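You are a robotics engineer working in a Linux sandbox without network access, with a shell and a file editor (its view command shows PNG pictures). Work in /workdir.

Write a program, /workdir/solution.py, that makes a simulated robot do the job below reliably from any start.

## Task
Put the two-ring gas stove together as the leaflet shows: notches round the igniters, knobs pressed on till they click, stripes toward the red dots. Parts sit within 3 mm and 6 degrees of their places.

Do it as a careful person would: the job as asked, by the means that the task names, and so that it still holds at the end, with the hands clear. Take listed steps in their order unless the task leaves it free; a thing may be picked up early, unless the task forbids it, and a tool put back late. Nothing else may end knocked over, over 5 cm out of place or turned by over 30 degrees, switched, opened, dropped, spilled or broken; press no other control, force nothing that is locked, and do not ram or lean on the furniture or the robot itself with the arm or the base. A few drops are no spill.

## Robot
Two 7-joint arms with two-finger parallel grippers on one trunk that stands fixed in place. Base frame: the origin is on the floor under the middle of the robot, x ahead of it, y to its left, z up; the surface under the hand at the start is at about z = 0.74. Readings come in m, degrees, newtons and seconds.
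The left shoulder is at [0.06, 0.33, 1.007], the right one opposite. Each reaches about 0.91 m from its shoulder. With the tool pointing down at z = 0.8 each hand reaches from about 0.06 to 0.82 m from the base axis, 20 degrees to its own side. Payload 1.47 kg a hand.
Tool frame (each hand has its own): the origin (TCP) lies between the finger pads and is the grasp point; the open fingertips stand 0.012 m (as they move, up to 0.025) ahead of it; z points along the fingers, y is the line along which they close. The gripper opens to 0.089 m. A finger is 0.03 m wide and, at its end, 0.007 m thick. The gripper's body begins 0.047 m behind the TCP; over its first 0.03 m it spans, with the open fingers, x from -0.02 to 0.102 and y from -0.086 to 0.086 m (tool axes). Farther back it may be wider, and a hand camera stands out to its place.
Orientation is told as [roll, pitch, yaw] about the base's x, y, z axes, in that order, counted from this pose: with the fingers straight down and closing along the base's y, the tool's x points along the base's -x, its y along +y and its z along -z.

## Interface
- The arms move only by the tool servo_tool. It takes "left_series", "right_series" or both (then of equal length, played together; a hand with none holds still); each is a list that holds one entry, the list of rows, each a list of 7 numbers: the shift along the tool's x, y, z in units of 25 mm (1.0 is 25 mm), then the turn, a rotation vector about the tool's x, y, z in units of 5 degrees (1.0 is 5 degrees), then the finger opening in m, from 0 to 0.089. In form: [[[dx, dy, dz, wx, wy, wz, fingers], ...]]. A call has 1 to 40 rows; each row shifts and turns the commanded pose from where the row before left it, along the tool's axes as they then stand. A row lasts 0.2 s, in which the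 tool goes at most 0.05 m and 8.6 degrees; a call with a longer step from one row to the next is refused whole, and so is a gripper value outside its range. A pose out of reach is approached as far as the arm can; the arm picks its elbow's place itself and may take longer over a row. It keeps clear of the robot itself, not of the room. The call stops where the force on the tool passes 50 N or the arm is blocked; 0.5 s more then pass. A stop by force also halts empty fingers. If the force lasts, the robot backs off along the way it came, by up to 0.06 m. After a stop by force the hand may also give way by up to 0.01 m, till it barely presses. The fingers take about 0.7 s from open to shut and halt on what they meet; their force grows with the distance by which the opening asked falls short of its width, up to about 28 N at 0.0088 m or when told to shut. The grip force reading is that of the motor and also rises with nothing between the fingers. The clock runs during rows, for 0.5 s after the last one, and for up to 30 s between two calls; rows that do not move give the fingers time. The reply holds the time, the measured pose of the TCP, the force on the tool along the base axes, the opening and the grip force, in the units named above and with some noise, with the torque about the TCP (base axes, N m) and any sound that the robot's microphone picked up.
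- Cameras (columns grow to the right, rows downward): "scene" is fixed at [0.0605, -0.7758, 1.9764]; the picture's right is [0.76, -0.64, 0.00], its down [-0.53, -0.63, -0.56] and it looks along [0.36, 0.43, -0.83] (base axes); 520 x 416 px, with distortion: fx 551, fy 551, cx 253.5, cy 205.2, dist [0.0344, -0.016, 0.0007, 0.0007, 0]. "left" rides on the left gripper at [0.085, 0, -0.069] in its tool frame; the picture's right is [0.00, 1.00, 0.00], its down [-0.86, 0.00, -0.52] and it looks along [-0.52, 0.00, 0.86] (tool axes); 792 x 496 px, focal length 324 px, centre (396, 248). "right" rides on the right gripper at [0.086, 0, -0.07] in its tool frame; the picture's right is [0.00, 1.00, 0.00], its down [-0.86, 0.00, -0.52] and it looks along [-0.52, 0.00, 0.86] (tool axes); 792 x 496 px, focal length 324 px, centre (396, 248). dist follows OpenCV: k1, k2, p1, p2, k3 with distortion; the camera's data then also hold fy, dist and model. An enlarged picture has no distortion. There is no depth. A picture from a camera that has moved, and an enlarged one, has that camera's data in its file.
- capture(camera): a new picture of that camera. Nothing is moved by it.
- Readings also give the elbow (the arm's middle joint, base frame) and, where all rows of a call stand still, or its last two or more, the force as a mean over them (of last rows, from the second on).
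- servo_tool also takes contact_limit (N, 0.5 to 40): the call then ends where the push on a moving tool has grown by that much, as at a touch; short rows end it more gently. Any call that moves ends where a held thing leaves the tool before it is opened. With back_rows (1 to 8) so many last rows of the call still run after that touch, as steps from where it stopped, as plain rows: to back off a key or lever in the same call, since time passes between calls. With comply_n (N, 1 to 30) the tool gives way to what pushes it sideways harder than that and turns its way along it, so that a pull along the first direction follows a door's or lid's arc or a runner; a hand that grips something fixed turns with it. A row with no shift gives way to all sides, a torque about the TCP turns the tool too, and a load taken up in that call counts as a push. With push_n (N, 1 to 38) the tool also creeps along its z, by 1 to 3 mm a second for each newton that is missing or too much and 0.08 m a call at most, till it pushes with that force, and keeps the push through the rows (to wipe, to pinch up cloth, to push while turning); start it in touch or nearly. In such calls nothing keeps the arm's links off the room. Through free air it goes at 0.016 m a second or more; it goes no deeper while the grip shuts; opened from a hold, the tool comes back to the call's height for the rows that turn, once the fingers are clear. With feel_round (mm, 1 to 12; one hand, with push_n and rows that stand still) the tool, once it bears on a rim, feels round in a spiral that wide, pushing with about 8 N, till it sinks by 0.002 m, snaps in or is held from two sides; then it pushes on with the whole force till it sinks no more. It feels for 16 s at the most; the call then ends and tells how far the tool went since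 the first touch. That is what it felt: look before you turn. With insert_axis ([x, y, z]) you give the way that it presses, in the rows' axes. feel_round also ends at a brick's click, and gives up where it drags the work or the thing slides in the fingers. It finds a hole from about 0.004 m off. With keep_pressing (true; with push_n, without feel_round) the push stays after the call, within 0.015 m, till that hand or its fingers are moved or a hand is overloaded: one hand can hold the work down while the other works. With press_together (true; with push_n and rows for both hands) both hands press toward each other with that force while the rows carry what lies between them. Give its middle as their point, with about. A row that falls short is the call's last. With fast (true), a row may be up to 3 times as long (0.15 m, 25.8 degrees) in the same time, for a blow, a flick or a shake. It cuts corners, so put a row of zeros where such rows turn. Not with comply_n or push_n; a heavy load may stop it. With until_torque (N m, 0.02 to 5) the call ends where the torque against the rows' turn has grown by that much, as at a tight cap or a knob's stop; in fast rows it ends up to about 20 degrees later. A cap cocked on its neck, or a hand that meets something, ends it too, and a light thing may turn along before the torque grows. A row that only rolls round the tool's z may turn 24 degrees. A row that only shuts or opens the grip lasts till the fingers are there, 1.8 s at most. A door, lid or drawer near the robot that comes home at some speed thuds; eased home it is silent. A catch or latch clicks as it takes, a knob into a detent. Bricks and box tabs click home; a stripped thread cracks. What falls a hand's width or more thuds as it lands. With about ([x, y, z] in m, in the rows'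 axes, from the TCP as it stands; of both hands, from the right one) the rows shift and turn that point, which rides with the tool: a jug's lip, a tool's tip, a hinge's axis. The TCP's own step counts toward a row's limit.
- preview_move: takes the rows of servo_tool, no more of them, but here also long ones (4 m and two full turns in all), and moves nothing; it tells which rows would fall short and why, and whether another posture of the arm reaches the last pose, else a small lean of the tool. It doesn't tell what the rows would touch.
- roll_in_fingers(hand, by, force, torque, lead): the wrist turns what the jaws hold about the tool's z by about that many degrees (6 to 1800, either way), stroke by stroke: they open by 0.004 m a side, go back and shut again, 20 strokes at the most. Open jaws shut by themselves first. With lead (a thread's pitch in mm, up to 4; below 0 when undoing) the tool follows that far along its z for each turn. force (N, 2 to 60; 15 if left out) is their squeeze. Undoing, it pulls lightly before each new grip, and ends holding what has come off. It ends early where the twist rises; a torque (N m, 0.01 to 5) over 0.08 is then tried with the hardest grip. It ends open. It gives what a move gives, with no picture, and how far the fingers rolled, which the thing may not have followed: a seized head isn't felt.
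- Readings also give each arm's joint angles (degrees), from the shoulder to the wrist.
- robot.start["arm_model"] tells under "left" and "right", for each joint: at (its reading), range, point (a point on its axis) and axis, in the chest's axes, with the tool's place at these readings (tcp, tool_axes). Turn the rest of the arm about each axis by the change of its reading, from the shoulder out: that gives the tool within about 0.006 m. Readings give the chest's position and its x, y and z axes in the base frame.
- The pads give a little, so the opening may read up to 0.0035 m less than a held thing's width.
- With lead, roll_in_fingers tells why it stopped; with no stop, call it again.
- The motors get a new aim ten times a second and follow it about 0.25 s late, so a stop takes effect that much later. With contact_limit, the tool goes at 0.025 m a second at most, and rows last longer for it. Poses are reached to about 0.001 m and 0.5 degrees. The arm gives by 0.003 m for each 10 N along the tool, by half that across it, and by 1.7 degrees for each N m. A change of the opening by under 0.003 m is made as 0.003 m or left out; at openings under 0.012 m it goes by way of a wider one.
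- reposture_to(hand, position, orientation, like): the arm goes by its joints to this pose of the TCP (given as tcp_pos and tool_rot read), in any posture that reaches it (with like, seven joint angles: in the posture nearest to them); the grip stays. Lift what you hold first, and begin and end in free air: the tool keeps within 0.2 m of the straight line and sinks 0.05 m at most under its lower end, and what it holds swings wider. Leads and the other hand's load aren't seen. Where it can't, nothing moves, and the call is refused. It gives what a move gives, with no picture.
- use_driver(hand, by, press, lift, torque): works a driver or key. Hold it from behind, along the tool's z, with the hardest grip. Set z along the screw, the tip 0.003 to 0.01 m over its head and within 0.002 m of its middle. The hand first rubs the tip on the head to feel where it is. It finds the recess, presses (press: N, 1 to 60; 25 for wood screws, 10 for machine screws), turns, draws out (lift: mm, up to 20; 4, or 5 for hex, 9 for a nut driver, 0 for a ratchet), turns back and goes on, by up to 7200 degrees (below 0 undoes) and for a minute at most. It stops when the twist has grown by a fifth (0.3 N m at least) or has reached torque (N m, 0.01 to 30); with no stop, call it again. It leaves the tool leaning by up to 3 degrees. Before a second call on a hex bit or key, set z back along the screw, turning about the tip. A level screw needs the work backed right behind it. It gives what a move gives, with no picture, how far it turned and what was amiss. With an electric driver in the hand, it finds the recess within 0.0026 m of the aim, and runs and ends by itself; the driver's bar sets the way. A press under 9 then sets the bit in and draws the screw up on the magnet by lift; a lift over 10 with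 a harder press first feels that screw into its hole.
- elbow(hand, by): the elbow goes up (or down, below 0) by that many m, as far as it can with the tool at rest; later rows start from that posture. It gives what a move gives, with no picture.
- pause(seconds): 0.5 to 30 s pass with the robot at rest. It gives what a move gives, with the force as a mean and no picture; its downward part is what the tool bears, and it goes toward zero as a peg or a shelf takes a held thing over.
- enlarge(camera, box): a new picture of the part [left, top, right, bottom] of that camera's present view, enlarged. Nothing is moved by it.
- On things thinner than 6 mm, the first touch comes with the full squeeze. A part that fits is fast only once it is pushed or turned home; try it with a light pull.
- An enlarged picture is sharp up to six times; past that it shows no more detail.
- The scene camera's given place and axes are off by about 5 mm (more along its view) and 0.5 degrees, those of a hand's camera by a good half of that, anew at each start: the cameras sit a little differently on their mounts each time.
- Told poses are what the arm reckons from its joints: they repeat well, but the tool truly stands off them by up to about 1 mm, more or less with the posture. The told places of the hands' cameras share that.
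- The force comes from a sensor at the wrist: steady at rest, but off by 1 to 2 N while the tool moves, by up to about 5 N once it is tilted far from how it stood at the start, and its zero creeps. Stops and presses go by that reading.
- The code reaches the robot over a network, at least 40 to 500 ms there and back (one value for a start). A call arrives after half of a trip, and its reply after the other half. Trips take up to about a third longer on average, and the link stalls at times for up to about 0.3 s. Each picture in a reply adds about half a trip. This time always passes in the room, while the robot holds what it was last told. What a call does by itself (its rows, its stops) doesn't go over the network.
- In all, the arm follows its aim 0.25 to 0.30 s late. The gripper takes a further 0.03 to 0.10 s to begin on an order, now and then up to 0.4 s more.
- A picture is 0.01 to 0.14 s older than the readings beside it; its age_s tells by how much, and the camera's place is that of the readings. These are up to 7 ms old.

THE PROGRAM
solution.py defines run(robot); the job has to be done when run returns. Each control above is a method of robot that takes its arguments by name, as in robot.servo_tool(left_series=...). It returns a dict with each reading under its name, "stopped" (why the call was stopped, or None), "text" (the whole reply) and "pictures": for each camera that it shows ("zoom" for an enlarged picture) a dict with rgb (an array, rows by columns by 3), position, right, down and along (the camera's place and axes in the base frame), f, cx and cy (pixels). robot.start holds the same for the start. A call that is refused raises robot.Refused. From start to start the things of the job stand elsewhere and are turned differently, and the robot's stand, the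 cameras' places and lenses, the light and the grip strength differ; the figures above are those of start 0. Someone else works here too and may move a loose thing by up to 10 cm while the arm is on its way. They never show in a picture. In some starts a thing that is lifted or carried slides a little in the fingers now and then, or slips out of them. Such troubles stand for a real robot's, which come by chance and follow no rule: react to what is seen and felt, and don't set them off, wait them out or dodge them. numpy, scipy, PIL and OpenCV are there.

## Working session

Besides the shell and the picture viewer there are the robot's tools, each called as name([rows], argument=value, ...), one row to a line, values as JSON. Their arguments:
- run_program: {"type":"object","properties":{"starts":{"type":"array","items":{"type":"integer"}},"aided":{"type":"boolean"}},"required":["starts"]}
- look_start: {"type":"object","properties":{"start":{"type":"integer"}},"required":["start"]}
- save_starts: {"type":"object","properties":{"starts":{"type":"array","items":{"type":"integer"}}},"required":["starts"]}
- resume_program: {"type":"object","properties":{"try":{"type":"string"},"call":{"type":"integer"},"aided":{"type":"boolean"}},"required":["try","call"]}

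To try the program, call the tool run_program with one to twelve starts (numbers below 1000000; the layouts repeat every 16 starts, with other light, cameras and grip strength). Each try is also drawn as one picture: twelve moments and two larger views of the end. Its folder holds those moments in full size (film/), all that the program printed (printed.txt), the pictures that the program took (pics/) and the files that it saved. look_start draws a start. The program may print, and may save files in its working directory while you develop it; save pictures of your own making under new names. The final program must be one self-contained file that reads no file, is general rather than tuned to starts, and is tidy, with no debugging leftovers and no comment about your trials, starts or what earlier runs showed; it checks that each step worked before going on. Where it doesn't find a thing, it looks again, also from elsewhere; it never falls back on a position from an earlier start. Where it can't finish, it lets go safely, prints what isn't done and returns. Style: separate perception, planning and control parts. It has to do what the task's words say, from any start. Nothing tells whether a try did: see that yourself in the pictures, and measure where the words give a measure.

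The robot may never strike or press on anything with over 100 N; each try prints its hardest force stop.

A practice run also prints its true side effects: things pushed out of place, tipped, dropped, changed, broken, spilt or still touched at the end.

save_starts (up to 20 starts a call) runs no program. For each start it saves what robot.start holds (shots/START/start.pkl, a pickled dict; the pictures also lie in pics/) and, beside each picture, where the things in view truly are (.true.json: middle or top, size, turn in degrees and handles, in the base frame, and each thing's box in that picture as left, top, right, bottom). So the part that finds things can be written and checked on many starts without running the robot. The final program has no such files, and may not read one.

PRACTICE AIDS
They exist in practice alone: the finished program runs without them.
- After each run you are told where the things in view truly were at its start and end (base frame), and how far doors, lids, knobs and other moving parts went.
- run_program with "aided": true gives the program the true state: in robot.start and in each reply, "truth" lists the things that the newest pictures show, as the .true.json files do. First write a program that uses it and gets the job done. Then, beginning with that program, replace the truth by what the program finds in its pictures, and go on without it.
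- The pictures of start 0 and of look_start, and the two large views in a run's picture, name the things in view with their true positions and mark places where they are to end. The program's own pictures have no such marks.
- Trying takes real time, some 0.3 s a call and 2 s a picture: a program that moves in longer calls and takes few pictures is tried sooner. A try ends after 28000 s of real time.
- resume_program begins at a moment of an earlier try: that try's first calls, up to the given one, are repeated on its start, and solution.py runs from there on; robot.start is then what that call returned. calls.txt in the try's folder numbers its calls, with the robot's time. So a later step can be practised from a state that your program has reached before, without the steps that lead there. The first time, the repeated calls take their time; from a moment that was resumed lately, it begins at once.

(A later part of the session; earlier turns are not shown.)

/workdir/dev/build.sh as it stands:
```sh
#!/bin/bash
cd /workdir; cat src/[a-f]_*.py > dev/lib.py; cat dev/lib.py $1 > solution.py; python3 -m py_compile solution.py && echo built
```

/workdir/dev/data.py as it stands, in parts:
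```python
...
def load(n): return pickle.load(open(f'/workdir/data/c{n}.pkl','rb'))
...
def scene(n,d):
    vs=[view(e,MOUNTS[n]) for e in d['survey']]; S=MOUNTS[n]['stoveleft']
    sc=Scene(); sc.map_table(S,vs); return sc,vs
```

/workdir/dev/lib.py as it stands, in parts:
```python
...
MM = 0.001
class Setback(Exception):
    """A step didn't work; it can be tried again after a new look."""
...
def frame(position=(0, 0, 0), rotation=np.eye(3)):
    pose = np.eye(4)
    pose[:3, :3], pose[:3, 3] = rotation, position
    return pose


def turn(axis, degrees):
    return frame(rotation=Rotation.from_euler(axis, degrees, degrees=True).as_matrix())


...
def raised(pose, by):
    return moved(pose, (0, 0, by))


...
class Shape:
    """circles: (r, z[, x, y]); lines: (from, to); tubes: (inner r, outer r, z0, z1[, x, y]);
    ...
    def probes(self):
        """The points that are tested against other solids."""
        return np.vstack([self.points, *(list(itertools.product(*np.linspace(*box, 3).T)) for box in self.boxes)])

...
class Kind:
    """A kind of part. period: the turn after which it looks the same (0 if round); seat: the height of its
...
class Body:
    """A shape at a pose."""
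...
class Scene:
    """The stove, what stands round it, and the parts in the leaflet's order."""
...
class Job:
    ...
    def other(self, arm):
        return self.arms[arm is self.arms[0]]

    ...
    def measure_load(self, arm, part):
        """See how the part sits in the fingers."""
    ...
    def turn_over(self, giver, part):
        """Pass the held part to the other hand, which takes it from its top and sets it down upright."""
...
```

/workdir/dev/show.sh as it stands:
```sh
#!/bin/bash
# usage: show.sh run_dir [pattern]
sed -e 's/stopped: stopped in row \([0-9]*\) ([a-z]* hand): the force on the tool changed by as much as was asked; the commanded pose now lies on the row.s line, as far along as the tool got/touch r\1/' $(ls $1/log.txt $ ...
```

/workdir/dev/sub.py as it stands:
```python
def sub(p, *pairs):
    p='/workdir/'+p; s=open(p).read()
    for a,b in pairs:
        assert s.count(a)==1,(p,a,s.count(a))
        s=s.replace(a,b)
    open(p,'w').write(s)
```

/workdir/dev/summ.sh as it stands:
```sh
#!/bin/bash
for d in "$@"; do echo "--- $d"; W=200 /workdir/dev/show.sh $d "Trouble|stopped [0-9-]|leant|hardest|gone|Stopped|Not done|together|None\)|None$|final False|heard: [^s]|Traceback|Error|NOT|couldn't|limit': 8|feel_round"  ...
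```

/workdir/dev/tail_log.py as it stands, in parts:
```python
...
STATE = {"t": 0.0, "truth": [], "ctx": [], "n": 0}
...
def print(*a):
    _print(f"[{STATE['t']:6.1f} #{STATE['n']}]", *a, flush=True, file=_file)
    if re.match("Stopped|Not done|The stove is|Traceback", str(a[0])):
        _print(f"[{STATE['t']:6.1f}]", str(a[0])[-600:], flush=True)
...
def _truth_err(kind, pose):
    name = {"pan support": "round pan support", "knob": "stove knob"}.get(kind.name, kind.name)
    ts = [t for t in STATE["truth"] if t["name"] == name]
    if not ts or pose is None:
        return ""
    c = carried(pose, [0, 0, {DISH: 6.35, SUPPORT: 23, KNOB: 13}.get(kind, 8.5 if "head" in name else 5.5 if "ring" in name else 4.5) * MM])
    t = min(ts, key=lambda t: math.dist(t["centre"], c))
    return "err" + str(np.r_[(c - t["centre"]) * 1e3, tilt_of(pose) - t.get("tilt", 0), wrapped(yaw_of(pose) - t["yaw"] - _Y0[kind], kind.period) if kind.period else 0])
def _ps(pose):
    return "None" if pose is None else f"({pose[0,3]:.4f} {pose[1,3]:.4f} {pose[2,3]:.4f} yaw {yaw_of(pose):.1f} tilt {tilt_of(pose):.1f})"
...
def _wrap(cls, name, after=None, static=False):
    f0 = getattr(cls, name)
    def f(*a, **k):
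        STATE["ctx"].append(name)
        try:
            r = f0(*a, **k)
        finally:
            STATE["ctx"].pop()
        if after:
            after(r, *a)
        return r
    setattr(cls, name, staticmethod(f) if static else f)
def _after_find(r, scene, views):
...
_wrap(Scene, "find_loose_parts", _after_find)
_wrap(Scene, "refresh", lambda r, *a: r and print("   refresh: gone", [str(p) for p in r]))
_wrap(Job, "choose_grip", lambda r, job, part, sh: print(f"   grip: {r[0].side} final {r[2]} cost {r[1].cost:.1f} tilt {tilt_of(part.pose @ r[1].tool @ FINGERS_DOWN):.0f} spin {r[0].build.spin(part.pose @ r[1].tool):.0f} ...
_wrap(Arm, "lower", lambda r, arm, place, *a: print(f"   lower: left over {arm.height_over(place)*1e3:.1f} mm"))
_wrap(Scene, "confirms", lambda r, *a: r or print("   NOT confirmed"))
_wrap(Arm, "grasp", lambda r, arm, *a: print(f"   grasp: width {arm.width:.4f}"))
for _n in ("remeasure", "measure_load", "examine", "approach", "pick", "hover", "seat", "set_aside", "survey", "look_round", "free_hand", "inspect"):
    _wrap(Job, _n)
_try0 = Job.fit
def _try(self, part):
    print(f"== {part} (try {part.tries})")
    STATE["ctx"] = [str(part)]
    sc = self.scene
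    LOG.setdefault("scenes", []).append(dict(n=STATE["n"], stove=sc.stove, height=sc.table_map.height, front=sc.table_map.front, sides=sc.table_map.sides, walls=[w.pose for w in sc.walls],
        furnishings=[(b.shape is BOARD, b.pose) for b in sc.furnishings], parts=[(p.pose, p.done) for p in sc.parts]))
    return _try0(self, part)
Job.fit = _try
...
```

```bash
cd /workdir; python3 - <<'E'
import sys; sys.path.insert(0,'/workdir/dev')
from sub import sub
sub('dev/tail_log.py',
('_wrap(Scene, "refresh", lambda r, *a: r and print("   refresh: gone", [str(p) for p in r]))',
 '''_refresh0 = Scene.refresh
def _refresh(self, view):
    before = {p: p.pose for p in self.parts}
    STATE["ctx"].append("refresh"); _refresh0(self, view); STATE["ctx"].pop()
    for p in self.parts:
        if p.pose is not before[p]:
            print("   refresh: gone", p, _ps(before[p]), "->", _ps(p.pose))
Scene.refresh = _refresh
_wrap(Scene, "look_for", lambda r, sc, part, views, *a: print("   look_for", len(views), "views", a[1:], [f"w{s.weight:.2f} q{s.quality:.2f} {_ps(s.pose)} {_truth_err(s.kind, s.pose)}" for s in r[:2]]))'''),
("final {r[2]}","step {r[2].__name__}"),
('_wrap(Arm, "grasp", lambda r, arm, *a: print(f"   grasp: width {arm.width:.4f}"))','_wrap(Arm, "grasp", lambda r, arm, *a: print(f"   grasp: {arm.side} width {arm.width:.4f}"))'),
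('("remeasure", "measure_load", "examine", "approach", "pick", "hover", "seat", "set_aside", "survey", "look_round", "free_hand", "inspect")','("remeasure", "measure_load", "glance_at", "search", "approach", "pick", "hover", "seat", "set_aside", "install", "turn_over", "survey", "look_round", "free_hands", "inspect")'),
("    setattr(cls, name, staticmethod(f) if static else f)","    f.__name__ = name\n    setattr(cls, name, staticmethod(f) if static else f)"),
("def _try(self, part):","def _try(self, part, *a):"),("return _try0(self, part)","return _try0(self, part, *a)"))
E
sed -i 's/final False/step (set|turn)|look_for/' dev/summ.sh
cat > dev/tail_flip.py <<'E'


# ---------------- dev: lay chosen parts down overturned before they are installed
_install1, _ready1 = Job.install, Job.get_ready
def _ready(self):
    _ready1(self)
    for i, p in enumerate(self.scene.parts):
        p.done = i in SKIP
Job.get_ready = _ready
def _install(self, arm, part):
    if self.scene.parts.index(part) not in FLIP or getattr(part, "flipped", False):
        return _install1(self, arm, part)
    print("   FLIPPING", part)
    self.measure_load(arm, part)
    kind, taker = part.kind, self.other(arm)
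    top = kind.shape.tubes[0, 3]
    fake = Kind("fake", Shape(circles=[(kind.shape.tubes[0, 1] / MM, 0), (kind.shape.tubes[0, 1] / MM, top / MM)], tubes=[(0, kind.shape.tubes[0, 1] / MM, 0, top / MM)]), "x", 0, 0, 0, 1)
    flip = frame((0, 0, top)) @ turn("x", 180)
    arm.load = Body(fake.shape, arm.load.pose @ flip)
    keep = self.measure_load
    self.measure_load = lambda *a: None
    part.kind = fake
    lower0 = taker.lower
    extra = kind.shape.probes[:, 2].max() - top
    taker.lower = lambda place, h, sink: lower0(raised(place, extra) @ turn("x", TIP.get(self.scene.parts.index(part), 0)), h, sink)
    try:
        self.turn_over(arm, part)
        part.flipped = True
    finally:
        part.kind = kind
        del self.measure_load, taker.lower
    part.located = False
    raise Setback("flipped on purpose")
_install.__name__ = "install"
Job.install = _install
Job.inspect = lambda self: None
E
cat > /tmp/cfg.py <<'E'

FLIP, SKIP, TIP = {2, 10}, {0, 1, 3, 4, 5, 6, 7, 8, 9, 11}, {}
E
dev/build.sh "dev/tail_log.py dev/tail_flip.py /tmp/cfg.py"
```

```text
built
```

run_program(starts=[48], aided=true)

```text
start 48: the program ran to its end; ended at 658 s after 321 calls; force stops 0; side effects: none; picture: runs/021_start48/film.png
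truly, at the start (base frame, m): two-ring gas stove middle [0.627, -0.05, 0.778], turned -90.0 degrees; drip dish middle [0.503, 0.383, 0.755], turned -101.0 degrees; large burner head middle [0.574, 0.222, 0.757], turned -126.0 degrees; large flame ring middle [0.656, 0.22, 0.754], turned -91.0 degrees; large burner lid middle [0.734, 0.219, 0.753], turned -91.0 degrees; round pan support middle [0.749, 0.355, 0.772], turned -36.0 degrees; drip dish middle [0.511, -0.437, 0.755], turned -90.0 degrees; small burner head middle [0.586, -0.29, 0.757], turned -64.0 degrees; small flame ring middle [0.653, -0.307, 0.754], turned -90.0 degrees; small burner lid middle [0.501, -0.552, 0.744], turned 20.0 degrees; round pan support middle [0.721, -0.435, 0.772], turned 146.0 degrees; stove knob middle [0.446, 0.131, 0.753], turned -57.0 degrees; stove knob middle [0.439, -0.086, 0.753], turned 93.0 degrees; grey drying board middle [0.606, -0.385, 0.744], turned -90.0 degrees; grey drying board middle [0.611, 0.299, 0.744], turned -91.0 degrees
truly, at the end (base frame, m): two-ring gas stove middle [0.626, -0.05, 0.778], turned -90.0 degrees; drip dish middle [0.503, 0.383, 0.755], turned -101.0 degrees; round pan support middle [0.749, 0.355, 0.772], turned -36.0 degrees; drip dish middle [0.511, -0.437, 0.755], turned -90.0 degrees; small burner head middle [0.586, -0.29, 0.757], turned -64.0 degrees; small flame ring middle [0.653, -0.307, 0.754], turned -90.0 degrees; small burner lid middle [0.501, -0.552, 0.744], turned 20.0 degrees; round pan support middle [0.721, -0.435, 0.772], turned 146.0 degrees; stove knob middle [0.523, 0.043, 0.812], turned -90.0 degrees; stove knob middle [0.439, -0.086, 0.753], turned 93.0 degrees; grey drying board middle [0.606, -0.385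, 0.744], turned -90.0 degrees; grey drying board middle [0.611, 0.299, 0.744], turned -91.0 degrees
[ 657.9] The stove is together.
```

```bash
cd /workdir; W=230 dev/show.sh runs/021_start48 | sed -n '17,200p' | grep -v "remeasure"
```

```text
[  85.7 #64] == large burner head (try 1)
[ 113.9 #68]    grip: left step install cost 0.0 tilt 0 spin 156 open 0.072
[ 126.5 #75]    grasp: left width 0.0570
[ 128.7 #76]    FLIPPING large burner head
[ 129.9 #78]      measure_load: q 1.30 (0.5734 0.2220 0.8190 yaw 144.1 tilt 0.1) moved [0.33 0.05 0.24] [-0.17 -0.14  0.42] err[ 0.41 -0.02 -0.53  0.07  0.12]
[ 150.2 #85]    grasp: right width 0.0570
[ 168.5 #93]    ~ right servo_tool {'contact_limit': 4.5} | row 11 (right hand): touch |  F [0.1, 0.1, 0.1]
[ 168.5 #93]    lower: left over 0.5 mm
[ 171.7 #95] Trouble with the large burner head: flipped on purpose.
[ 171.7 #95] == large burner head (try 2)
[ 188.0 #105]    look_for 3 views (0.18,) ['w0.74 q1.11 (0.5615 -0.0273 0.8127 yaw -35.1 tilt 179.5) err[  -1.54   -0.3     0.17   -0.54 -125.14]']
[ 219.7 #114]    look_for 3 views (0.09,) ['w1.01 q1.34 (0.5615 -0.0272 0.8123 yaw -87.3 tilt 179.6) err[  -1.47   -0.23   -0.22   -0.4  -177.34]']
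[ 219.7 #114]    grip: right step turn_over cost 0.0 tilt 0 spin 178 open 0.072
[ 238.1 #121]    grasp: right width 0.0581
[ 245.4 #125]      measure_load: q 1.43 (0.5594 -0.0002 0.9604 yaw 166.7 tilt 89.3) moved [ 0.67  0.26 -0.58] [-0.67 -0.36  2.03] err[-1.58 -0.75 -1.54  0.34 73.72]
[ 250.0 #128]      measure_load: q 1.46 (0.5594 -0.0003 0.9603 yaw 168.0 tilt 89.3) moved [-0.01 -0.06 -0.08] [-0.01 -0.02  1.28] err[-1.56 -0.83 -1.59  0.32 74.98]
[ 257.1 #131]    grasp: left width 0.0570
[ 277.9 #141]    ~ left servo_tool {'contact_limit': 4.5} | row 11 (left hand): touch |  F [-0.2, 0.2, 0.7]
[ 277.9 #141]    lower: left over 0.1 mm
[ 281.2 #143] == large burner head (try 3)
[ 288.0 #148]    grip: right step install cost 0.0 tilt 0 spin 274 open 0.072
[ 301.3 #155]    grasp: right width 0.0570
[ 309.3 #159]      measure_load: q 1.38 (0.6111 0.0818 0.8244 yaw -178.3 tilt 2.2) moved [ 1.21 -1.13 -0.17] [-1.57 -1.36  1.44] err[-1.65 -0.4  -0.11 -0.82 -0.26]
[ 309.3 #160]      guide: match 0.80 (0.6436 0.0434 0.7966 yaw 0.0 tilt 0.0) moved [-0.35  0.22  0.39]
[ 318.4 #166]    ~ right servo_tool {'contact_limit': 4.5} | row 8 (right hand): touch |  F [0.2, 0.0, -0.7]
[ 318.4 #166]    lower: left over 10.2 mm
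[ 319.7 #168]      measure_load: q 1.40 (0.6422 0.0444 0.8101 yaw -179.8 tilt 1.2) moved [ 0.61 -0.73 -1.08] [-0.91 -0.92  0.38] err[-1.64  0.26 -0.44 -0.84  0.23]
[ 338.2 #169]    FEEL the right tool went since the first touch: [0.0011, -0.0013, -0.0044] | tool x [ 0.62 -0.78]
[ 342.1 #171] Trouble with the large burner head: the right hand didn't get where it was sent (out of reach).
[ 342.1 #171] == large burner head (try 4)
[ 361.4 #182]    look_for 3 views (0.18,) ['w1.01 q0.93 (0.6449 0.0426 0.7998 yaw -178.4 tilt 0.8) err[-0.04  0.55  0.31  0.85  0.56]']
[ 391.2 #192]    look_for 3 views (0.09,) ['w2.18 q1.42 (0.6451 0.0425 0.7998 yaw -178.8 tilt 0.1) err[0.13 0.47 0.28 0.12 0.19]']
[ 391.2 #192]    grip: left step install cost 0.0 tilt 0 spin 177 open 0.072
[ 408.7 #199]    grasp: left width 0.0570
[ 413.5 #203]      measure_load: q 1.32 (0.6022 0.0679 0.8252 yaw -179.9 tilt 0.4) moved [-0.4  0.   0.4] [-0.45 -0.09  0.19] err[ 0.2  -0.19 -0.27  0.39  0.09]
[ 413.5 #204]      guide: match 0.77 (0.6452 0.0431 0.7967 yaw 0.0 tilt 0.0) moved [ 1.27 -0.16  0.52]
[ 421.1 #208]    ~ left servo_tool {'contact_limit': 4.5} | row 10 (left hand): touch |  F [-0.1, 0.1, -0.6]
[ 421.1 #208]    lower: left over 6.7 mm
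[ 422.4 #210]      measure_load: q 1.40 (0.6460 0.0432 0.8075 yaw 179.7 tilt 0.7) moved [-0.03  0.1   0.16] [-0.28 -0.64 -0.4 ] err[ 0.08  0.1  -0.01 -0.3  -0.31]
[ 431.4 #211]    FEEL the left tool went since the first touch: [-0.0012, -0.0003, -0.001] / stopped in row 5 (left hand): it sank and bears again, or is held from two sides; the commanded pose is now the measured one | tool x [ 0
[ 431.4 #211]    ~ left servo_tool {'push_n': 8, 'feel_round': 3, 'insert_axis': [-0.005235963831419579, -0.0034906035662378137, 0.9999801999887294]} | row 5 (left hand): it sank and bears again, or is held from two sides |  F [0.
[ 435.9 #215]      confirms: q 1.36 (0.6444 0.0431 0.8003 yaw -179.9 tilt 0.2) moved [ 0.84 -0.04  0.15] [ 0.07 -0.24  0.03] err[0.41 0.11 0.82 0.25 0.08]
[ 435.9 #215] The large burner head is in place.
[ 435.9 #215] == knob of the large burner (try 1)
[ 440.2 #219]    grip: left step install cost 0.0 tilt 0 spin 240 open 0.024
[ 452.8 #226]    grasp: left width 0.0112
[ 454.9 #227]    FLIPPING knob of the large burner
[ 456.1 #229]      measure_load: q 1.59 (0.4468 0.1307 0.8097 yaw 32.8 tilt 1.4) moved [ 0.18 -0.14  0.22] [-0.11 -1.34 -0.09] err[-0.49 -0.45 -0.29  1.38 -0.18]
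[ 477.1 #236]    grasp: right width 0.0333
[ 493.9 #244]    ~ right servo_tool {'contact_limit': 4.5} | row 11 (right hand): touch |  F [-0.1, 0.0, 0.3]
[ 493.9 #244]    lower: left over 1.0 mm
[ 497.2 #246] Trouble with the knob of the large burner: flipped on purpose.
[ 497.2 #246] == knob of the large burner (try 2)
[ 514.0 #256]    look_for 3 views (0.18,) ['w0.83 q1.04 (0.5617 -0.0151 0.8207 yaw 90.4 tilt 179.5) err[  -1.45   -0.1    -1.3    -0.49 -148.56]', 'w0.07 q0.66 (0.6445 0.0412 0.8333 yaw 39.4 tilt 142.4) err[ 79.46  48.56  14.03 -3
[ 552.6 #265]    look_for 3 views (0.09,) ['w1.07 q1.20 (0.5619 -0.0151 0.8208 yaw 76.8 tilt 179.8) err[  -1.06   -0.17   -1.24   -0.23 -162.18]']
[ 552.6 #265]    grip: right step turn_over cost 0.0 tilt 0 spin 185 open 0.048
[ 571.9 #272]    grasp: right width 0.0333
[ 579.2 #276]      measure_load: q 1.42 (0.5593 0.0009 0.9602 yaw -135.2 tilt 91.3) moved [-0.58  0.19  0.13] [  -2.3    -0.83 -179.69] err[ -1.59   0.94  -0.11   1.33 133.84]
[ 583.5 #279]      measure_load: q 1.42 (0.5594 0.0009 0.9602 yaw -135.0 tilt 91.5) moved [-0.06  0.04 -0.08] [ 0.25 -0.04 -0.03] err[ -2.55   0.86  -1.17   1.54 133.96]
[ 590.4 #282]    grasp: left width 0.0112
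[ 609.5 #292]    ~ left servo_tool {'contact_limit': 4.5} | row 10 (left hand): touch |  F [-0.1, 0.1, 0.7]
[ 609.5 #292]    lower: left over 1.1 mm
[ 612.7 #294] == knob of the large burner (try 3)
[ 619.0 #299]    grip: right step install cost 0.0 tilt 0 spin 118 open 0.024
[ 633.6 #306]    grasp: right width 0.0112
[ 638.4 #310]      measure_load: q 1.61 (0.4851 0.0429 0.8227 yaw 0.1 tilt 1.5) moved [-0.2  -0.39 -0.82] [-0.   -1.41  0.21] err[-2.27 -0.14 -0.33  1.51  0.11]
[ 638.4 #311]      guide: match 0.84 (0.5212 0.0427 0.7962 yaw 0.0 tilt 0.0) moved [-1.03 -0.41  0.08]
[ 646.6 #315]    ~ right servo_tool {'contact_limit': 4.5} | row 12 (right hand): touch |  F [-0.4, -0.2, 0.5]
[ 646.6 #315]    lower: left over 1.1 mm
[ 650.3 #316]    ~ right servo_tool {'contact_limit': 24} | row 15 (right hand): touch | heard: snap F [-0.7, -0.1, 0.1]
[ 654.8 #320]      confirms: q 1.59 (0.5215 0.0429 0.7989 yaw -0.2 tilt 0.2) moved [0.33 0.21 0.18] [ 0.03 -0.16 -0.26] err[-1.49 -0.08 -0.09  0.16 -0.21]
[ 654.8 #320] The knob of the large burner is in place.
[ 657.9 #321] The stove is together.
[ 657.9 #321] cpu 114.899048466
```

View /workdir/runs/021_start48/film.png

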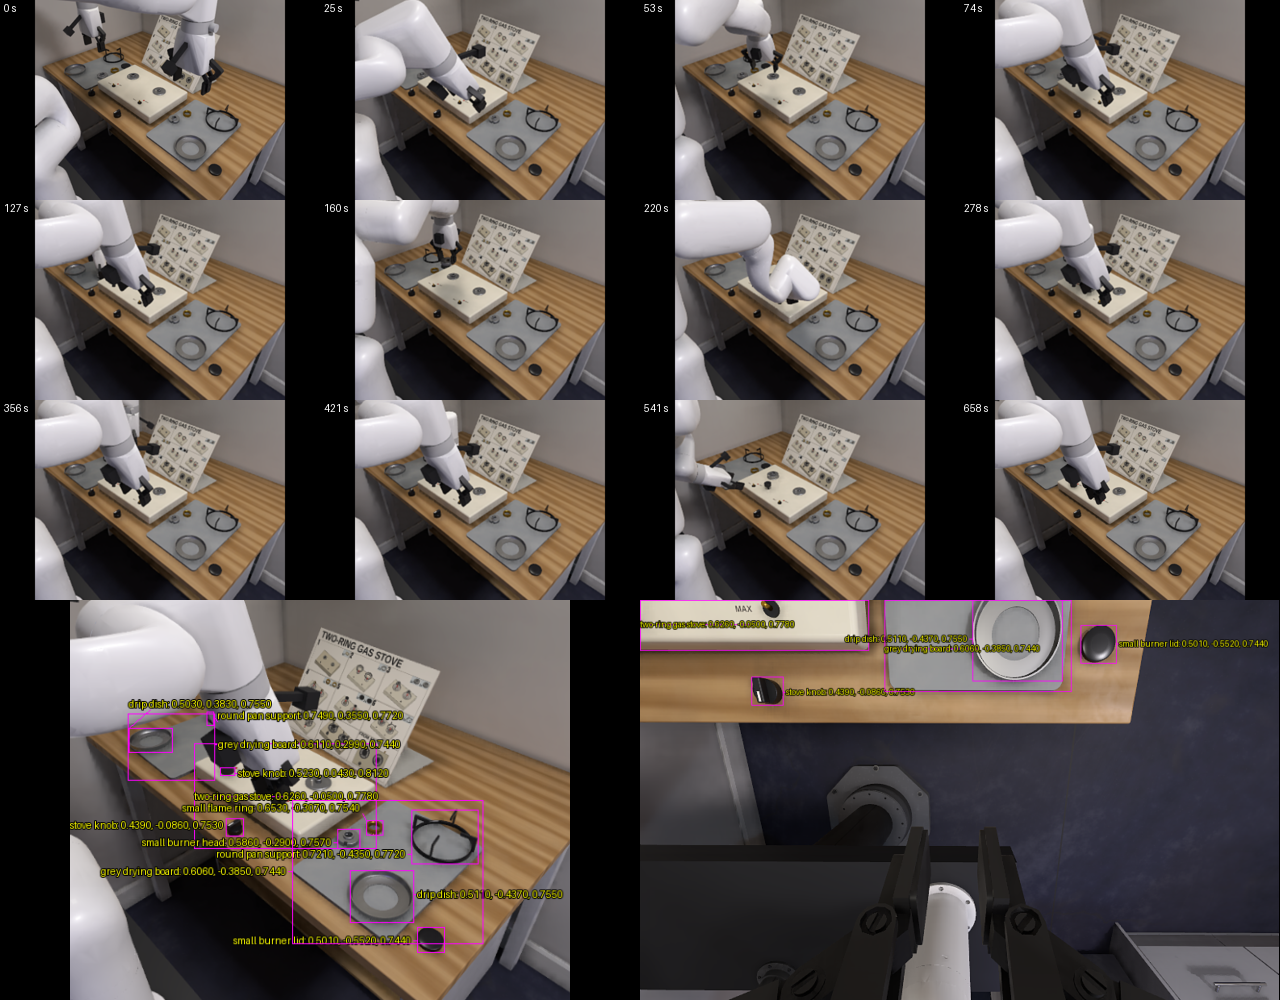

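```bash
cd /workdir; W=260 dev/show.sh runs/021_start48 | sed -n '/try 3/,/try 4/p' | head -22; sed -n '150,175p' runs/021_start48/calls.txt | cut -c1-260; dev/show.sh runs/021_start48 "calibrated|^.{16}stove"; ls runs/021_start48 | head
```

```text
[ 281.2 #143] == large burner head (try 3)
[ 288.0 #148]      remeasure: q 1.63 (0.5601 -0.0261 0.7966 yaw -4.5 tilt 0.2) moved [-2.39  1.29  0.3 ] [ 0.27 -0.11 -4.37] err[-0.89 -0.04  1.06  0.19  0.53]
[ 288.0 #148]      remeasure: q 1.63 (0.5601 -0.0260 0.7966 yaw -4.4 tilt 0.2) moved [ 0.    0.   -0.01] [0.04 0.   0.06] err[-0.89 -0.04  1.05  0.17  0.58]
[ 288.0 #148]    grip: right step install cost 0.0 tilt 0 spin 274 open 0.072
[ 293.9 #152]      remeasure: q 1.45 (0.5603 -0.0258 0.7965 yaw -4.5 tilt 0.6) moved [0.15 0.3  0.18] [ 0.54  0.22 -0.02] err[-0.67  0.15  0.97  0.59  0.51]
[ 293.9 #152]      remeasure: q 1.45 (0.5606 -0.0259 0.7962 yaw -4.3 tilt 0.4) moved [ 0.31 -0.07 -0.29] [-0.24  0.02  0.15] err[-0.36  0.09  0.68  0.39  0.65]
[ 301.3 #155]    grasp: right width 0.0570
[ 309.3 #159]      measure_load: q 1.38 (0.6111 0.0818 0.8244 yaw -178.3 tilt 2.2) moved [ 1.21 -1.13 -0.17] [-1.57 -1.36  1.44] err[-1.65 -0.4  -0.11 -0.82 -0.26]
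[ 309.3 #160]      guide: match 0.80 (0.6436 0.0434 0.7966 yaw 0.0 tilt 0.0) moved [-0.35  0.22  0.39]
[ 318.4 #166]    ~ right servo_tool {'contact_limit': 4.5} | row 8 (right hand): touch |  F [0.2, 0.0, -0.7]
[ 318.4 #166]    lower: left over 10.2 mm
[ 319.7 #168]      measure_load: q 1.40 (0.6422 0.0444 0.8101 yaw -179.8 tilt 1.2) moved [ 0.61 -0.73 -1.08] [-0.91 -0.92  0.38] err[-1.64  0.26 -0.44 -0.84  0.23]
[ 338.2 #169]    FEEL the right tool went since the first touch: [0.0011, -0.0013, -0.0044] | tool x [ 0.62 -0.78]
[ 342.1 #171] Trouble with the large burner head: the right hand didn't get where it was sent (out of reach).
[ 342.1 #171] == large burner head (try 4)
[ 612.7 #294] == knob of the large burner (try 3)
[ 619.0 #299]      remeasure: q 1.53 (0.5616 -0.0160 0.7973 yaw -30.1 tilt 1.3) moved [-0.63  0.85 -0.  ] [  2.08   0.56 179.88] err[-1.72  0.06  1.25  1.28 -0.1 ]
[ 619.0 #299]      remeasure: q 1.53 (0.5616 -0.0160 0.7973 yaw -30.1 tilt 1.3) moved [0.01 0.   0.08] [ 0.04 -0.01  0.04] err[-1.72  0.05  1.33  1.3  -0.07]
[ 619.0 #299]    grip: right step install cost 0.0 tilt 0 spin 118 open 0.024
[ 626.2 #303]      remeasure: q 1.54 (0.5615 -0.0158 0.7957 yaw -30.1 tilt 0.8) moved [-0.15  0.1  -0.83] [ 0.24 -0.81  0.05] err[-1.7   0.19 -0.31  0.84 -0.05]
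[ 626.2 #303]      remeasure: q 1.61 (0.5615 -0.0158 0.7957 yaw -30.0 tilt 0.5) moved [-0.04  0.07 -0.02] [-0.15  0.27  0.03] err[-1.64  0.27 -0.34  0.55 -0.02]
[ 633.6 #306]    grasp: right width 0.0112
150 292.7 s servo_tool
151 293.9 s pause
152 294.2 s enlarge
153 297.9 s servo_tool
154 299.5 s servo_tool
155 301.3 s servo_tool
156 303.5 s servo_tool
157 308.1 s reposture_to
158 309.3 s pause
159 309.5 s enlarge
160 309.9 s enlarge
161 312.1 s servo_tool
162 313.4 s servo_tool
163 314.4 s servo_tool
164 315.3 s servo_tool
165 316.2 s servo_tool
166 318.4 s servo_tool
167 319.7 s pause
168 319.9 s enlarge
169 338.2 s servo_tool
170 340.1 s servo_tool
171 342.1 s servo_tool
172 345.3 s reposture_to
173 348.6 s reposture_to
174 350.0 s servo_tool
175 351.2 s pause
[  59.9 #45] calibrated: miss 0.39 mount shift [3.14 1.71 0.24] [ 0.23 -0.04 -0.27] (0.5470 -0.0500 0.7961 yaw 0.1 tilt 0.0)
[  85.7 #64] calibrated: miss 0.15 mount shift [ 2.28  2.13 -1.28] [ 0.36  0.26 -0.36] (0.5480 -0.0497 0.7963 yaw 0.0 tilt 0.0)
calls.txt
film
film.png
log.pkl
log.txt
pics
printed.txt
solution.py
```

```bash
cd /workdir && ls && ls bak && mkdir -p bak/v3 && cp src/*.py bak/v3/ && wc -l src/*.py
```

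```text
__pycache__
bak
data
dev
pics
runs
shots
solution.py
src
start0
tmp
v.png
v1
v2
  104 src/a_geometry.py
  242 src/b_shapes.py
  627 src/c_perception.py
  390 src/d_planning.py
  182 src/e_control.py
  345 src/f_job.py
 1890 total
```

```bash
cd /workdir && cat src/f_job.py
```

```text
# ======================================================================================
# The job
# ======================================================================================

class Job:
    TRIES, SEARCHES = 12, 3
    GOOD_MATCH = 0.75

    def __init__(self, robot):
        self.arms = [Arm(robot, side) for side in ("left", "right")]
        self.scene, self.surveys, self.in_hand = Scene(), 0, None

    # ---- getting about

    def other(self, arm):
        return self.arms[arm is self.arms[0]]

    def arms_by_nearness(self, pose):
        return sorted(self.arms, key=lambda arm: math.dist(arm.build.shoulder[:2], pose[:2, 3]))

    def obstacles(self, arm, *without):
        """What is in an arm's way while the other one waits at home."""
        return self.scene.bodies(*without) + [hand_at(home_pose(self.other(arm).build), OPEN)]

    def surroundings(self, arm):
        """What is in an arm's way now."""
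        return self.scene.bodies() + self.other(arm).bodies

    def go(self, arm, goal):
        for pose in route(arm.build, arm.joints, arm.pose, goal, arm.width, self.surroundings(arm), arm.load):
            arm.reposture(pose)

    def park(self, *arms):
        for arm in arms or self.arms:
            if not is_near(arm.pose, home_pose(arm.build), 0.01, 5):
                self.go(arm, home_pose(arm.build))

    def travel(self, arm, goal):
        """Bring one hand to a pose in free air, while the other waits at home."""
        self.park(self.other(arm))
        self.go(arm, goal)

    # ---- looking

    def view_from(self, arm, pose, body=None):
        """A view from a tool pose, past open fingers; enlarged, if a body is given."""
        self.travel(arm, pose)
        if arm.opening < OPEN:
            arm.set_opening(OPEN)
        return arm.enlarge(body) if body else arm.capture()

    def view_table(self):
        """Views of the whole table, by arm; each time from other places."""
        self.surveys += 1
        return {arm: [self.view_from(arm, pose) for pose in survey_poses(arm.build, arm.mount, self.surveys - 1)]
                for arm in self.arms}

    def views_round(self, pose, body=None):
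        """Views of the ground under a pose, or of a body there, from several sides; none if it is out of reach."""
        point = np.r_[pose[:2, 3], self.scene.ground(pose[:3, 3])]
        for arm in self.arms_by_nearness(pose):
            tools = poses_round(arm.build, arm.lens, point, self.obstacles(arm))
            if tools:
                return [self.view_from(arm, tool, body) for tool in tools]
        return []

    def look_down_on(self, pose, variant=0):
        for arm in self.arms_by_nearness(pose):
            tool = look_pose(arm.build, arm.mount, pose[:3, 3], arm.width, self.obstacles(arm), variant)
            if tool is not None:
                self.travel(arm, tool)
                return arm
        raise Setback("no hand can get over it")

    def look_round(self):
        """Find the stove, calibrate both hand cameras on its red dots, and find everything else."""
        views = self.view_table()
        stove = find_stove(sum(views.values(), []))
        if stove is None:
            raise Setback("the stove isn't to be seen")
        self.scene.map_table(stove, sum(views.values(), []))
        stoves, true_views = [], []
        for arm in reversed(self.arms):
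            poses = calibration_poses(arm.build, arm.lens, stove, self.obstacles(arm))
            mount, pose, miss = calibrated([self.view_from(arm, pose) for pose in poses] + views[arm], arm.mount, stove)
            if miss > 1.5 * MM:
                raise Setback(f"the {arm.side} camera's views of the red dots don't agree")
            true_views += [view.placed(view.pose @ inverse(arm.mount) @ mount) for view in views[arm]]
            arm.lens = arm.lens.placed(mount)
            stoves.append(pose)
        if not is_near(*stoves, 6 * MM, 2):
            raise Setback("the two cameras see the stove in different places")
        self.scene.map_table(halfway(*stoves), true_views)
        self.scene.find_loose_parts(true_views)

    def survey(self):
        """Look the whole table over anew. Returns the views."""
        views = sum(self.view_table().values(), [])
        known, seen = self.scene.stove, find_stove(views)
        shifted = seen is not None and np.abs(carried(seen, DOTS) - carried(known, DOTS))[:, :2].max() > 3 * MM
        self.scene.map_table(level((*seen[:2, 3], known[2, 3]), yaw_of(seen)) if shifted else known, views)
        self.scene.find_loose_parts(views)
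        return views

    # ---- finding a part

    def remeasure(self, part, views, doubt):
        """Update a part's pose from close views, if the newest of them shows it well."""
        others = self.scene.near(part.body, part)
        pose = measured(part.kind, part.pose, views, doubt, others)[0]
        if (measured(part.kind, pose, views[-1:], Doubt(MM, MM, 1, 1), others)[1] < self.GOOD_MATCH
                or collides(part.kind, pose, self.scene.bodies(part))):
            return False
        part.pose = self.scene.settled(part.kind, pose)
        return True

    def glance_at(self, part):
        """Measure a part that lies about flat from above. Returns the views; none if it isn't there."""
        before, arm = part.pose, self.look_down_on(part.pose, part.tries - 1)
        self.scene.refresh(arm.capture())
        if apart(before, part.pose) > 0.03:
            arm = self.look_down_on(part.pose)
        views = [arm.enlarge(part.body)]
        return views if self.remeasure(part, views, Doubt(3 * MM, 3 * MM, 10, 180)) and tilt_of(part.pose) < 15 else []

    def guesses(self, part):
        """Poses in which a part may lie: first round where it last was, then anywhere on the table."""
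        views = [] if part.pose is None or part.tries % 5 == 0 else self.views_round(part.pose)
        if views:
            self.scene.refresh(views[-1])
            yield from (sighting.pose for sighting in self.scene.look_for(part, views, part.pose, 0.18)[:3])
        views = self.survey()
        if part.located:
            part.located = False
            yield part.pose
        yield from (sighting.pose for sighting in self.scene.look_for(part, views)[:4])

    def search(self, part):
        """Find a part that has been moved, or has fallen any way up. Returns close views of it."""
        part.located = False
        for guess in self.guesses(part):
            views = self.views_round(guess, Body(part.kind.shape, guess))
            for sighting in self.scene.look_for(part, views, guess, 0.09) if views else ():
                if sighting.quality > self.GOOD_MATCH and apart(sighting.pose, guess) < 0.03:
                    part.pose, part.located = self.scene.settled(part.kind, sighting.pose), True
                    return views
        part.vain_searches += 1
        raise Setback("it isn't to be seen")

    # ---- picking

    def choose_grip(self, part, shunned):
        """An arm, a grip, and the step for which it is meant: bringing the part to its place or, failing that,
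        to a handier spot or to the other hand."""
        kind = part.kind
        plans = [(self.install, grips_for, lambda arm: alike(kind, self.scene.place(part))),
                 (self.set_aside, grips_for, lambda arm: free_places(arm.build, self.scene, part)),
                 (self.turn_over, turning_grips, lambda arm: [])]
        for step, grips, places in plans if tilt_of(part.pose) < TIPPED else plans[-1:]:
            for arm in self.arms_by_nearness(part.pose):
                cost, grip = plan_grip(arm.build, part, grips(kind), places(arm), self.obstacles(arm, part), shunned)
                if cost < math.inf:
                    return arm, grip, step
        raise Setback("no hand can get a grip on it")

    def approach(self, part, views):
        """Bring a hand over the part and measure that again from there. Returns what choose_grip does."""
        shunned = list(part.grips_tried)
        for _ in range(3):
            arm, grip, step = self.choose_grip(part, shunned)
            planned = part.pose @ grip.tool
            part.grips_tried = shunned + [planned]
            self.travel(arm, backed_off(planned))
            arm.set_opening(grip.opening)
            views = views + [arm.enlarge(part.body)]
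            if not self.remeasure(part, views, Doubt(2 * MM, 3 * MM, 8, 180)):
                raise Setback("it has been moved")
            tool, widths = part.pose @ grip.tool, (grip.width, grip.opening)
            if is_near(tool, planned, 0.01, 8) and crowding(arm.build, tool, widths, self.obstacles(arm, part)) < math.inf:
                return arm, grip, step
        raise Setback("the views of it don't agree")

    def pick(self, arm, part, grip):
        arm.grasp(part.body, grip)
        self.in_hand, part.located = part, False
        arm.move(raised(arm.pose, 0.01), raised(arm.pose, STAND_OFF), speed=0.07)

    def measure_load(self, arm, part):
        """See how the part sits in the fingers."""
        view = arm.enlarge(arm.held)
        for doubt in (Doubt(1.5 * MM, 2 * MM, 3, 3), Doubt(4 * MM, 5 * MM, 12, 10), Doubt(7 * MM, 8 * MM, 25, 180)):
            pose, match = measured(part.kind, arm.held.pose, [view], doubt)
            if match > self.GOOD_MATCH:
                arm.load = Body(part.kind.shape, inverse(arm.pose) @ pose)
                return
        raise Setback("it doesn't show in the fingers as it should")

    def turn_over(self, giver, part):
        """Pass the held part to the other hand, which takes it from its top and sets it down upright."""
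        taker = self.other(giver)
        tool = plan_offering(giver.build, taker.build, part.kind, giver.load, giver.width, self.scene.bodies())[1]
        if tool is None:
            raise Setback("it can't be held out to the other hand")
        self.travel(giver, tool)
        self.measure_load(giver, part)
        hands = [hand_at(giver.pose, giver.width), hand_at(giver.pose, giver.width + RELEASE)]
        grip = plan_taking(taker.build, part.kind, giver.held.pose, self.scene.bodies() + hands)[1]
        if grip is None:
            raise Setback("the other hand can't get a grip on it")
        self.go(taker, backed_off(giver.held.pose @ grip.tool))
        taker.set_opening(grip.opening)
        self.measure_load(giver, part)
        taker.grasp(giver.held, grip)
        giver.let_go()
        self.set_aside(taker, part)

    # ---- placing

    def hover(self, arm, part):
        """Hold the part beside its place, and see how it sits in the fingers.
        Returns the place, turned as suits the arm, and a height of the tool at which the way there is clear."""
        places, obstacles = alike(part.kind, self.scene.place(part)), self.obstacles(arm)
        for attempt in range(4):
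            cost, place = plan_placing(arm.build, arm.load, arm.width, places, obstacles)
            if cost == math.inf:
                break
            pose = hover_pose(arm.build, place @ inverse(arm.load.pose), arm.width, arm.load, obstacles)
            if attempt and is_near(pose, arm.pose, 0.03, 20):
                return place, max(pose[2, 3], arm.pose[2, 3])
            self.travel(arm, pose)
            self.measure_load(arm, part)
        raise Setback("it can't be put down as it sits in the fingers")

    def seat(self, arm, part):
        """Bring the held part down into its place. Returns that place as the arm's camera saw it."""
        allowed = 6 * MM if part.kind is KNOB else 1.8 * MM
        for _ in range(3):
            place, height = self.hover(arm, part)
            place = self.scene.sighted_place(part, place, arm.enlarge, arm.held)
            arm.lower(place, height, part.kind.sink)
            if allowed < arm.height_over(place):
                self.measure_load(arm, part)
            if allowed < arm.height_over(place) < part.kind.sink + 2 * MM:
                arm.feel_round()
            if arm.height_over(place) <= allowed:
                return place
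            print(f"The {part} stopped {arm.height_over(place) / MM:.1f} mm above its place.")
            arm.move(raised(arm.pose, height - arm.pose[2, 3]), speed=0.05)
        raise Setback("it won't go down into its place")

    def release(self, arm):
        part, self.in_hand = self.in_hand, None
        part.pose, part.located = arm.held.pose, arm.holds
        arm.let_go()

    def install(self, arm, part):
        """Put the held part in its place, and see that it sits there."""
        place = self.seat(arm, part)
        if part.kind is KNOB:
            arm.press_home()
        self.release(arm)
        if not self.scene.confirms(arm.enlarge(part.body), part, place, 2.5 * MM):
            raise Setback("it doesn't sit right")
        part.done = True
        print(f"The {part} is in place.")

    def set_aside(self, arm, part):
        """Put the held part down where there is room, or else where it came from."""
        places = free_places(arm.build, self.scene, part)
        place = plan_placing(arm.build, arm.load, arm.width, places, self.obstacles(arm))[1]
        place = part.pose if place is None else place
        self.travel(arm, raised(place @ inverse(arm.load.pose), STAND_OFF))
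        arm.lower(place, arm.pose[2, 3], 0.01)
        self.release(arm)

    def free_hands(self):
        """Get the empty hands away from things, and put down what is still held."""
        for arm in sorted(self.arms, key=lambda arm: arm.holds):
            if arm.holds:
                try:
                    arm.move(raised(arm.pose, max(0, self.scene.stove[2, 3] + 0.1 - arm.pose[2, 3])), speed=0.05)
                    self.set_aside(arm, self.in_hand)
                except Setback as setback:
                    print(f"The part couldn't be set aside: {setback}.")
            if arm.holds:
                arm.push_down(arm.pose[2, 3] - self.scene.table_map.height, speed=0.015)
            if arm.load:
                self.release(arm)
            elif room(arm.pose, arm.width, self.surroundings(arm)) < TRAVEL_ROOM:
                arm.let_go()

    # ---- the steps

    def fit(self, part, after_trouble):
        """Take a part up, and bring it to its place or a step nearer to that."""
        self.free_hands()
        views = self.glance_at(part) if part.located and not after_trouble else []
        arm, grip, step = self.approach(part, views or self.search(part))
        self.pick(arm, part, grip)
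        step(arm, part)

    def inspect(self):
        """Check that the parts on top, which rest on the others, are still where they were put."""
        for part in sorted(self.scene.parts, key=lambda part: part.burner):
            if part.kind in (LIDS[part.burner], SUPPORT, KNOB):
                views = (self.look_down_on(part.pose, variant).enlarge(part.body) for variant in range(2))
                part.done = any(self.scene.confirms(view, part, part.pose, 2.5 * MM) for view in views)

    def get_ready(self):
        for arm in reversed(self.arms):
            arm.reposture(home_pose(arm.build))
        for _ in range(4):
            try:
                return self.look_round()
            except Setback as setback:
                print(f"Trouble in looking round: {setback}.")
        raise Setback("the stove couldn't be located")

    def assemble(self):
        self.get_ready()
        after_trouble = False
        while self.scene.to_do():
            part = self.scene.to_do()[0]
            if part.tries == self.TRIES or part.vain_searches == self.SEARCHES:
                raise Setback(f"the {part} couldn't be put in place")
            part.tries += 1
            try:
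                self.fit(part, after_trouble)
                if not self.scene.to_do():
                    self.inspect()
                after_trouble = False
            except Setback as setback:
                print(f"Trouble with the {part}: {setback}.")
                after_trouble = True


def run(robot):
    job = Job(robot)
    for step in (job.assemble, job.free_hands, job.park):
        try:
            step()
        except Setback as setback:
            print(f"Stopped: {setback}.")
    left = ", ".join(map(str, job.scene.to_do()))
    print(f"Not done: {left}." if left else "The stove is together.")
```

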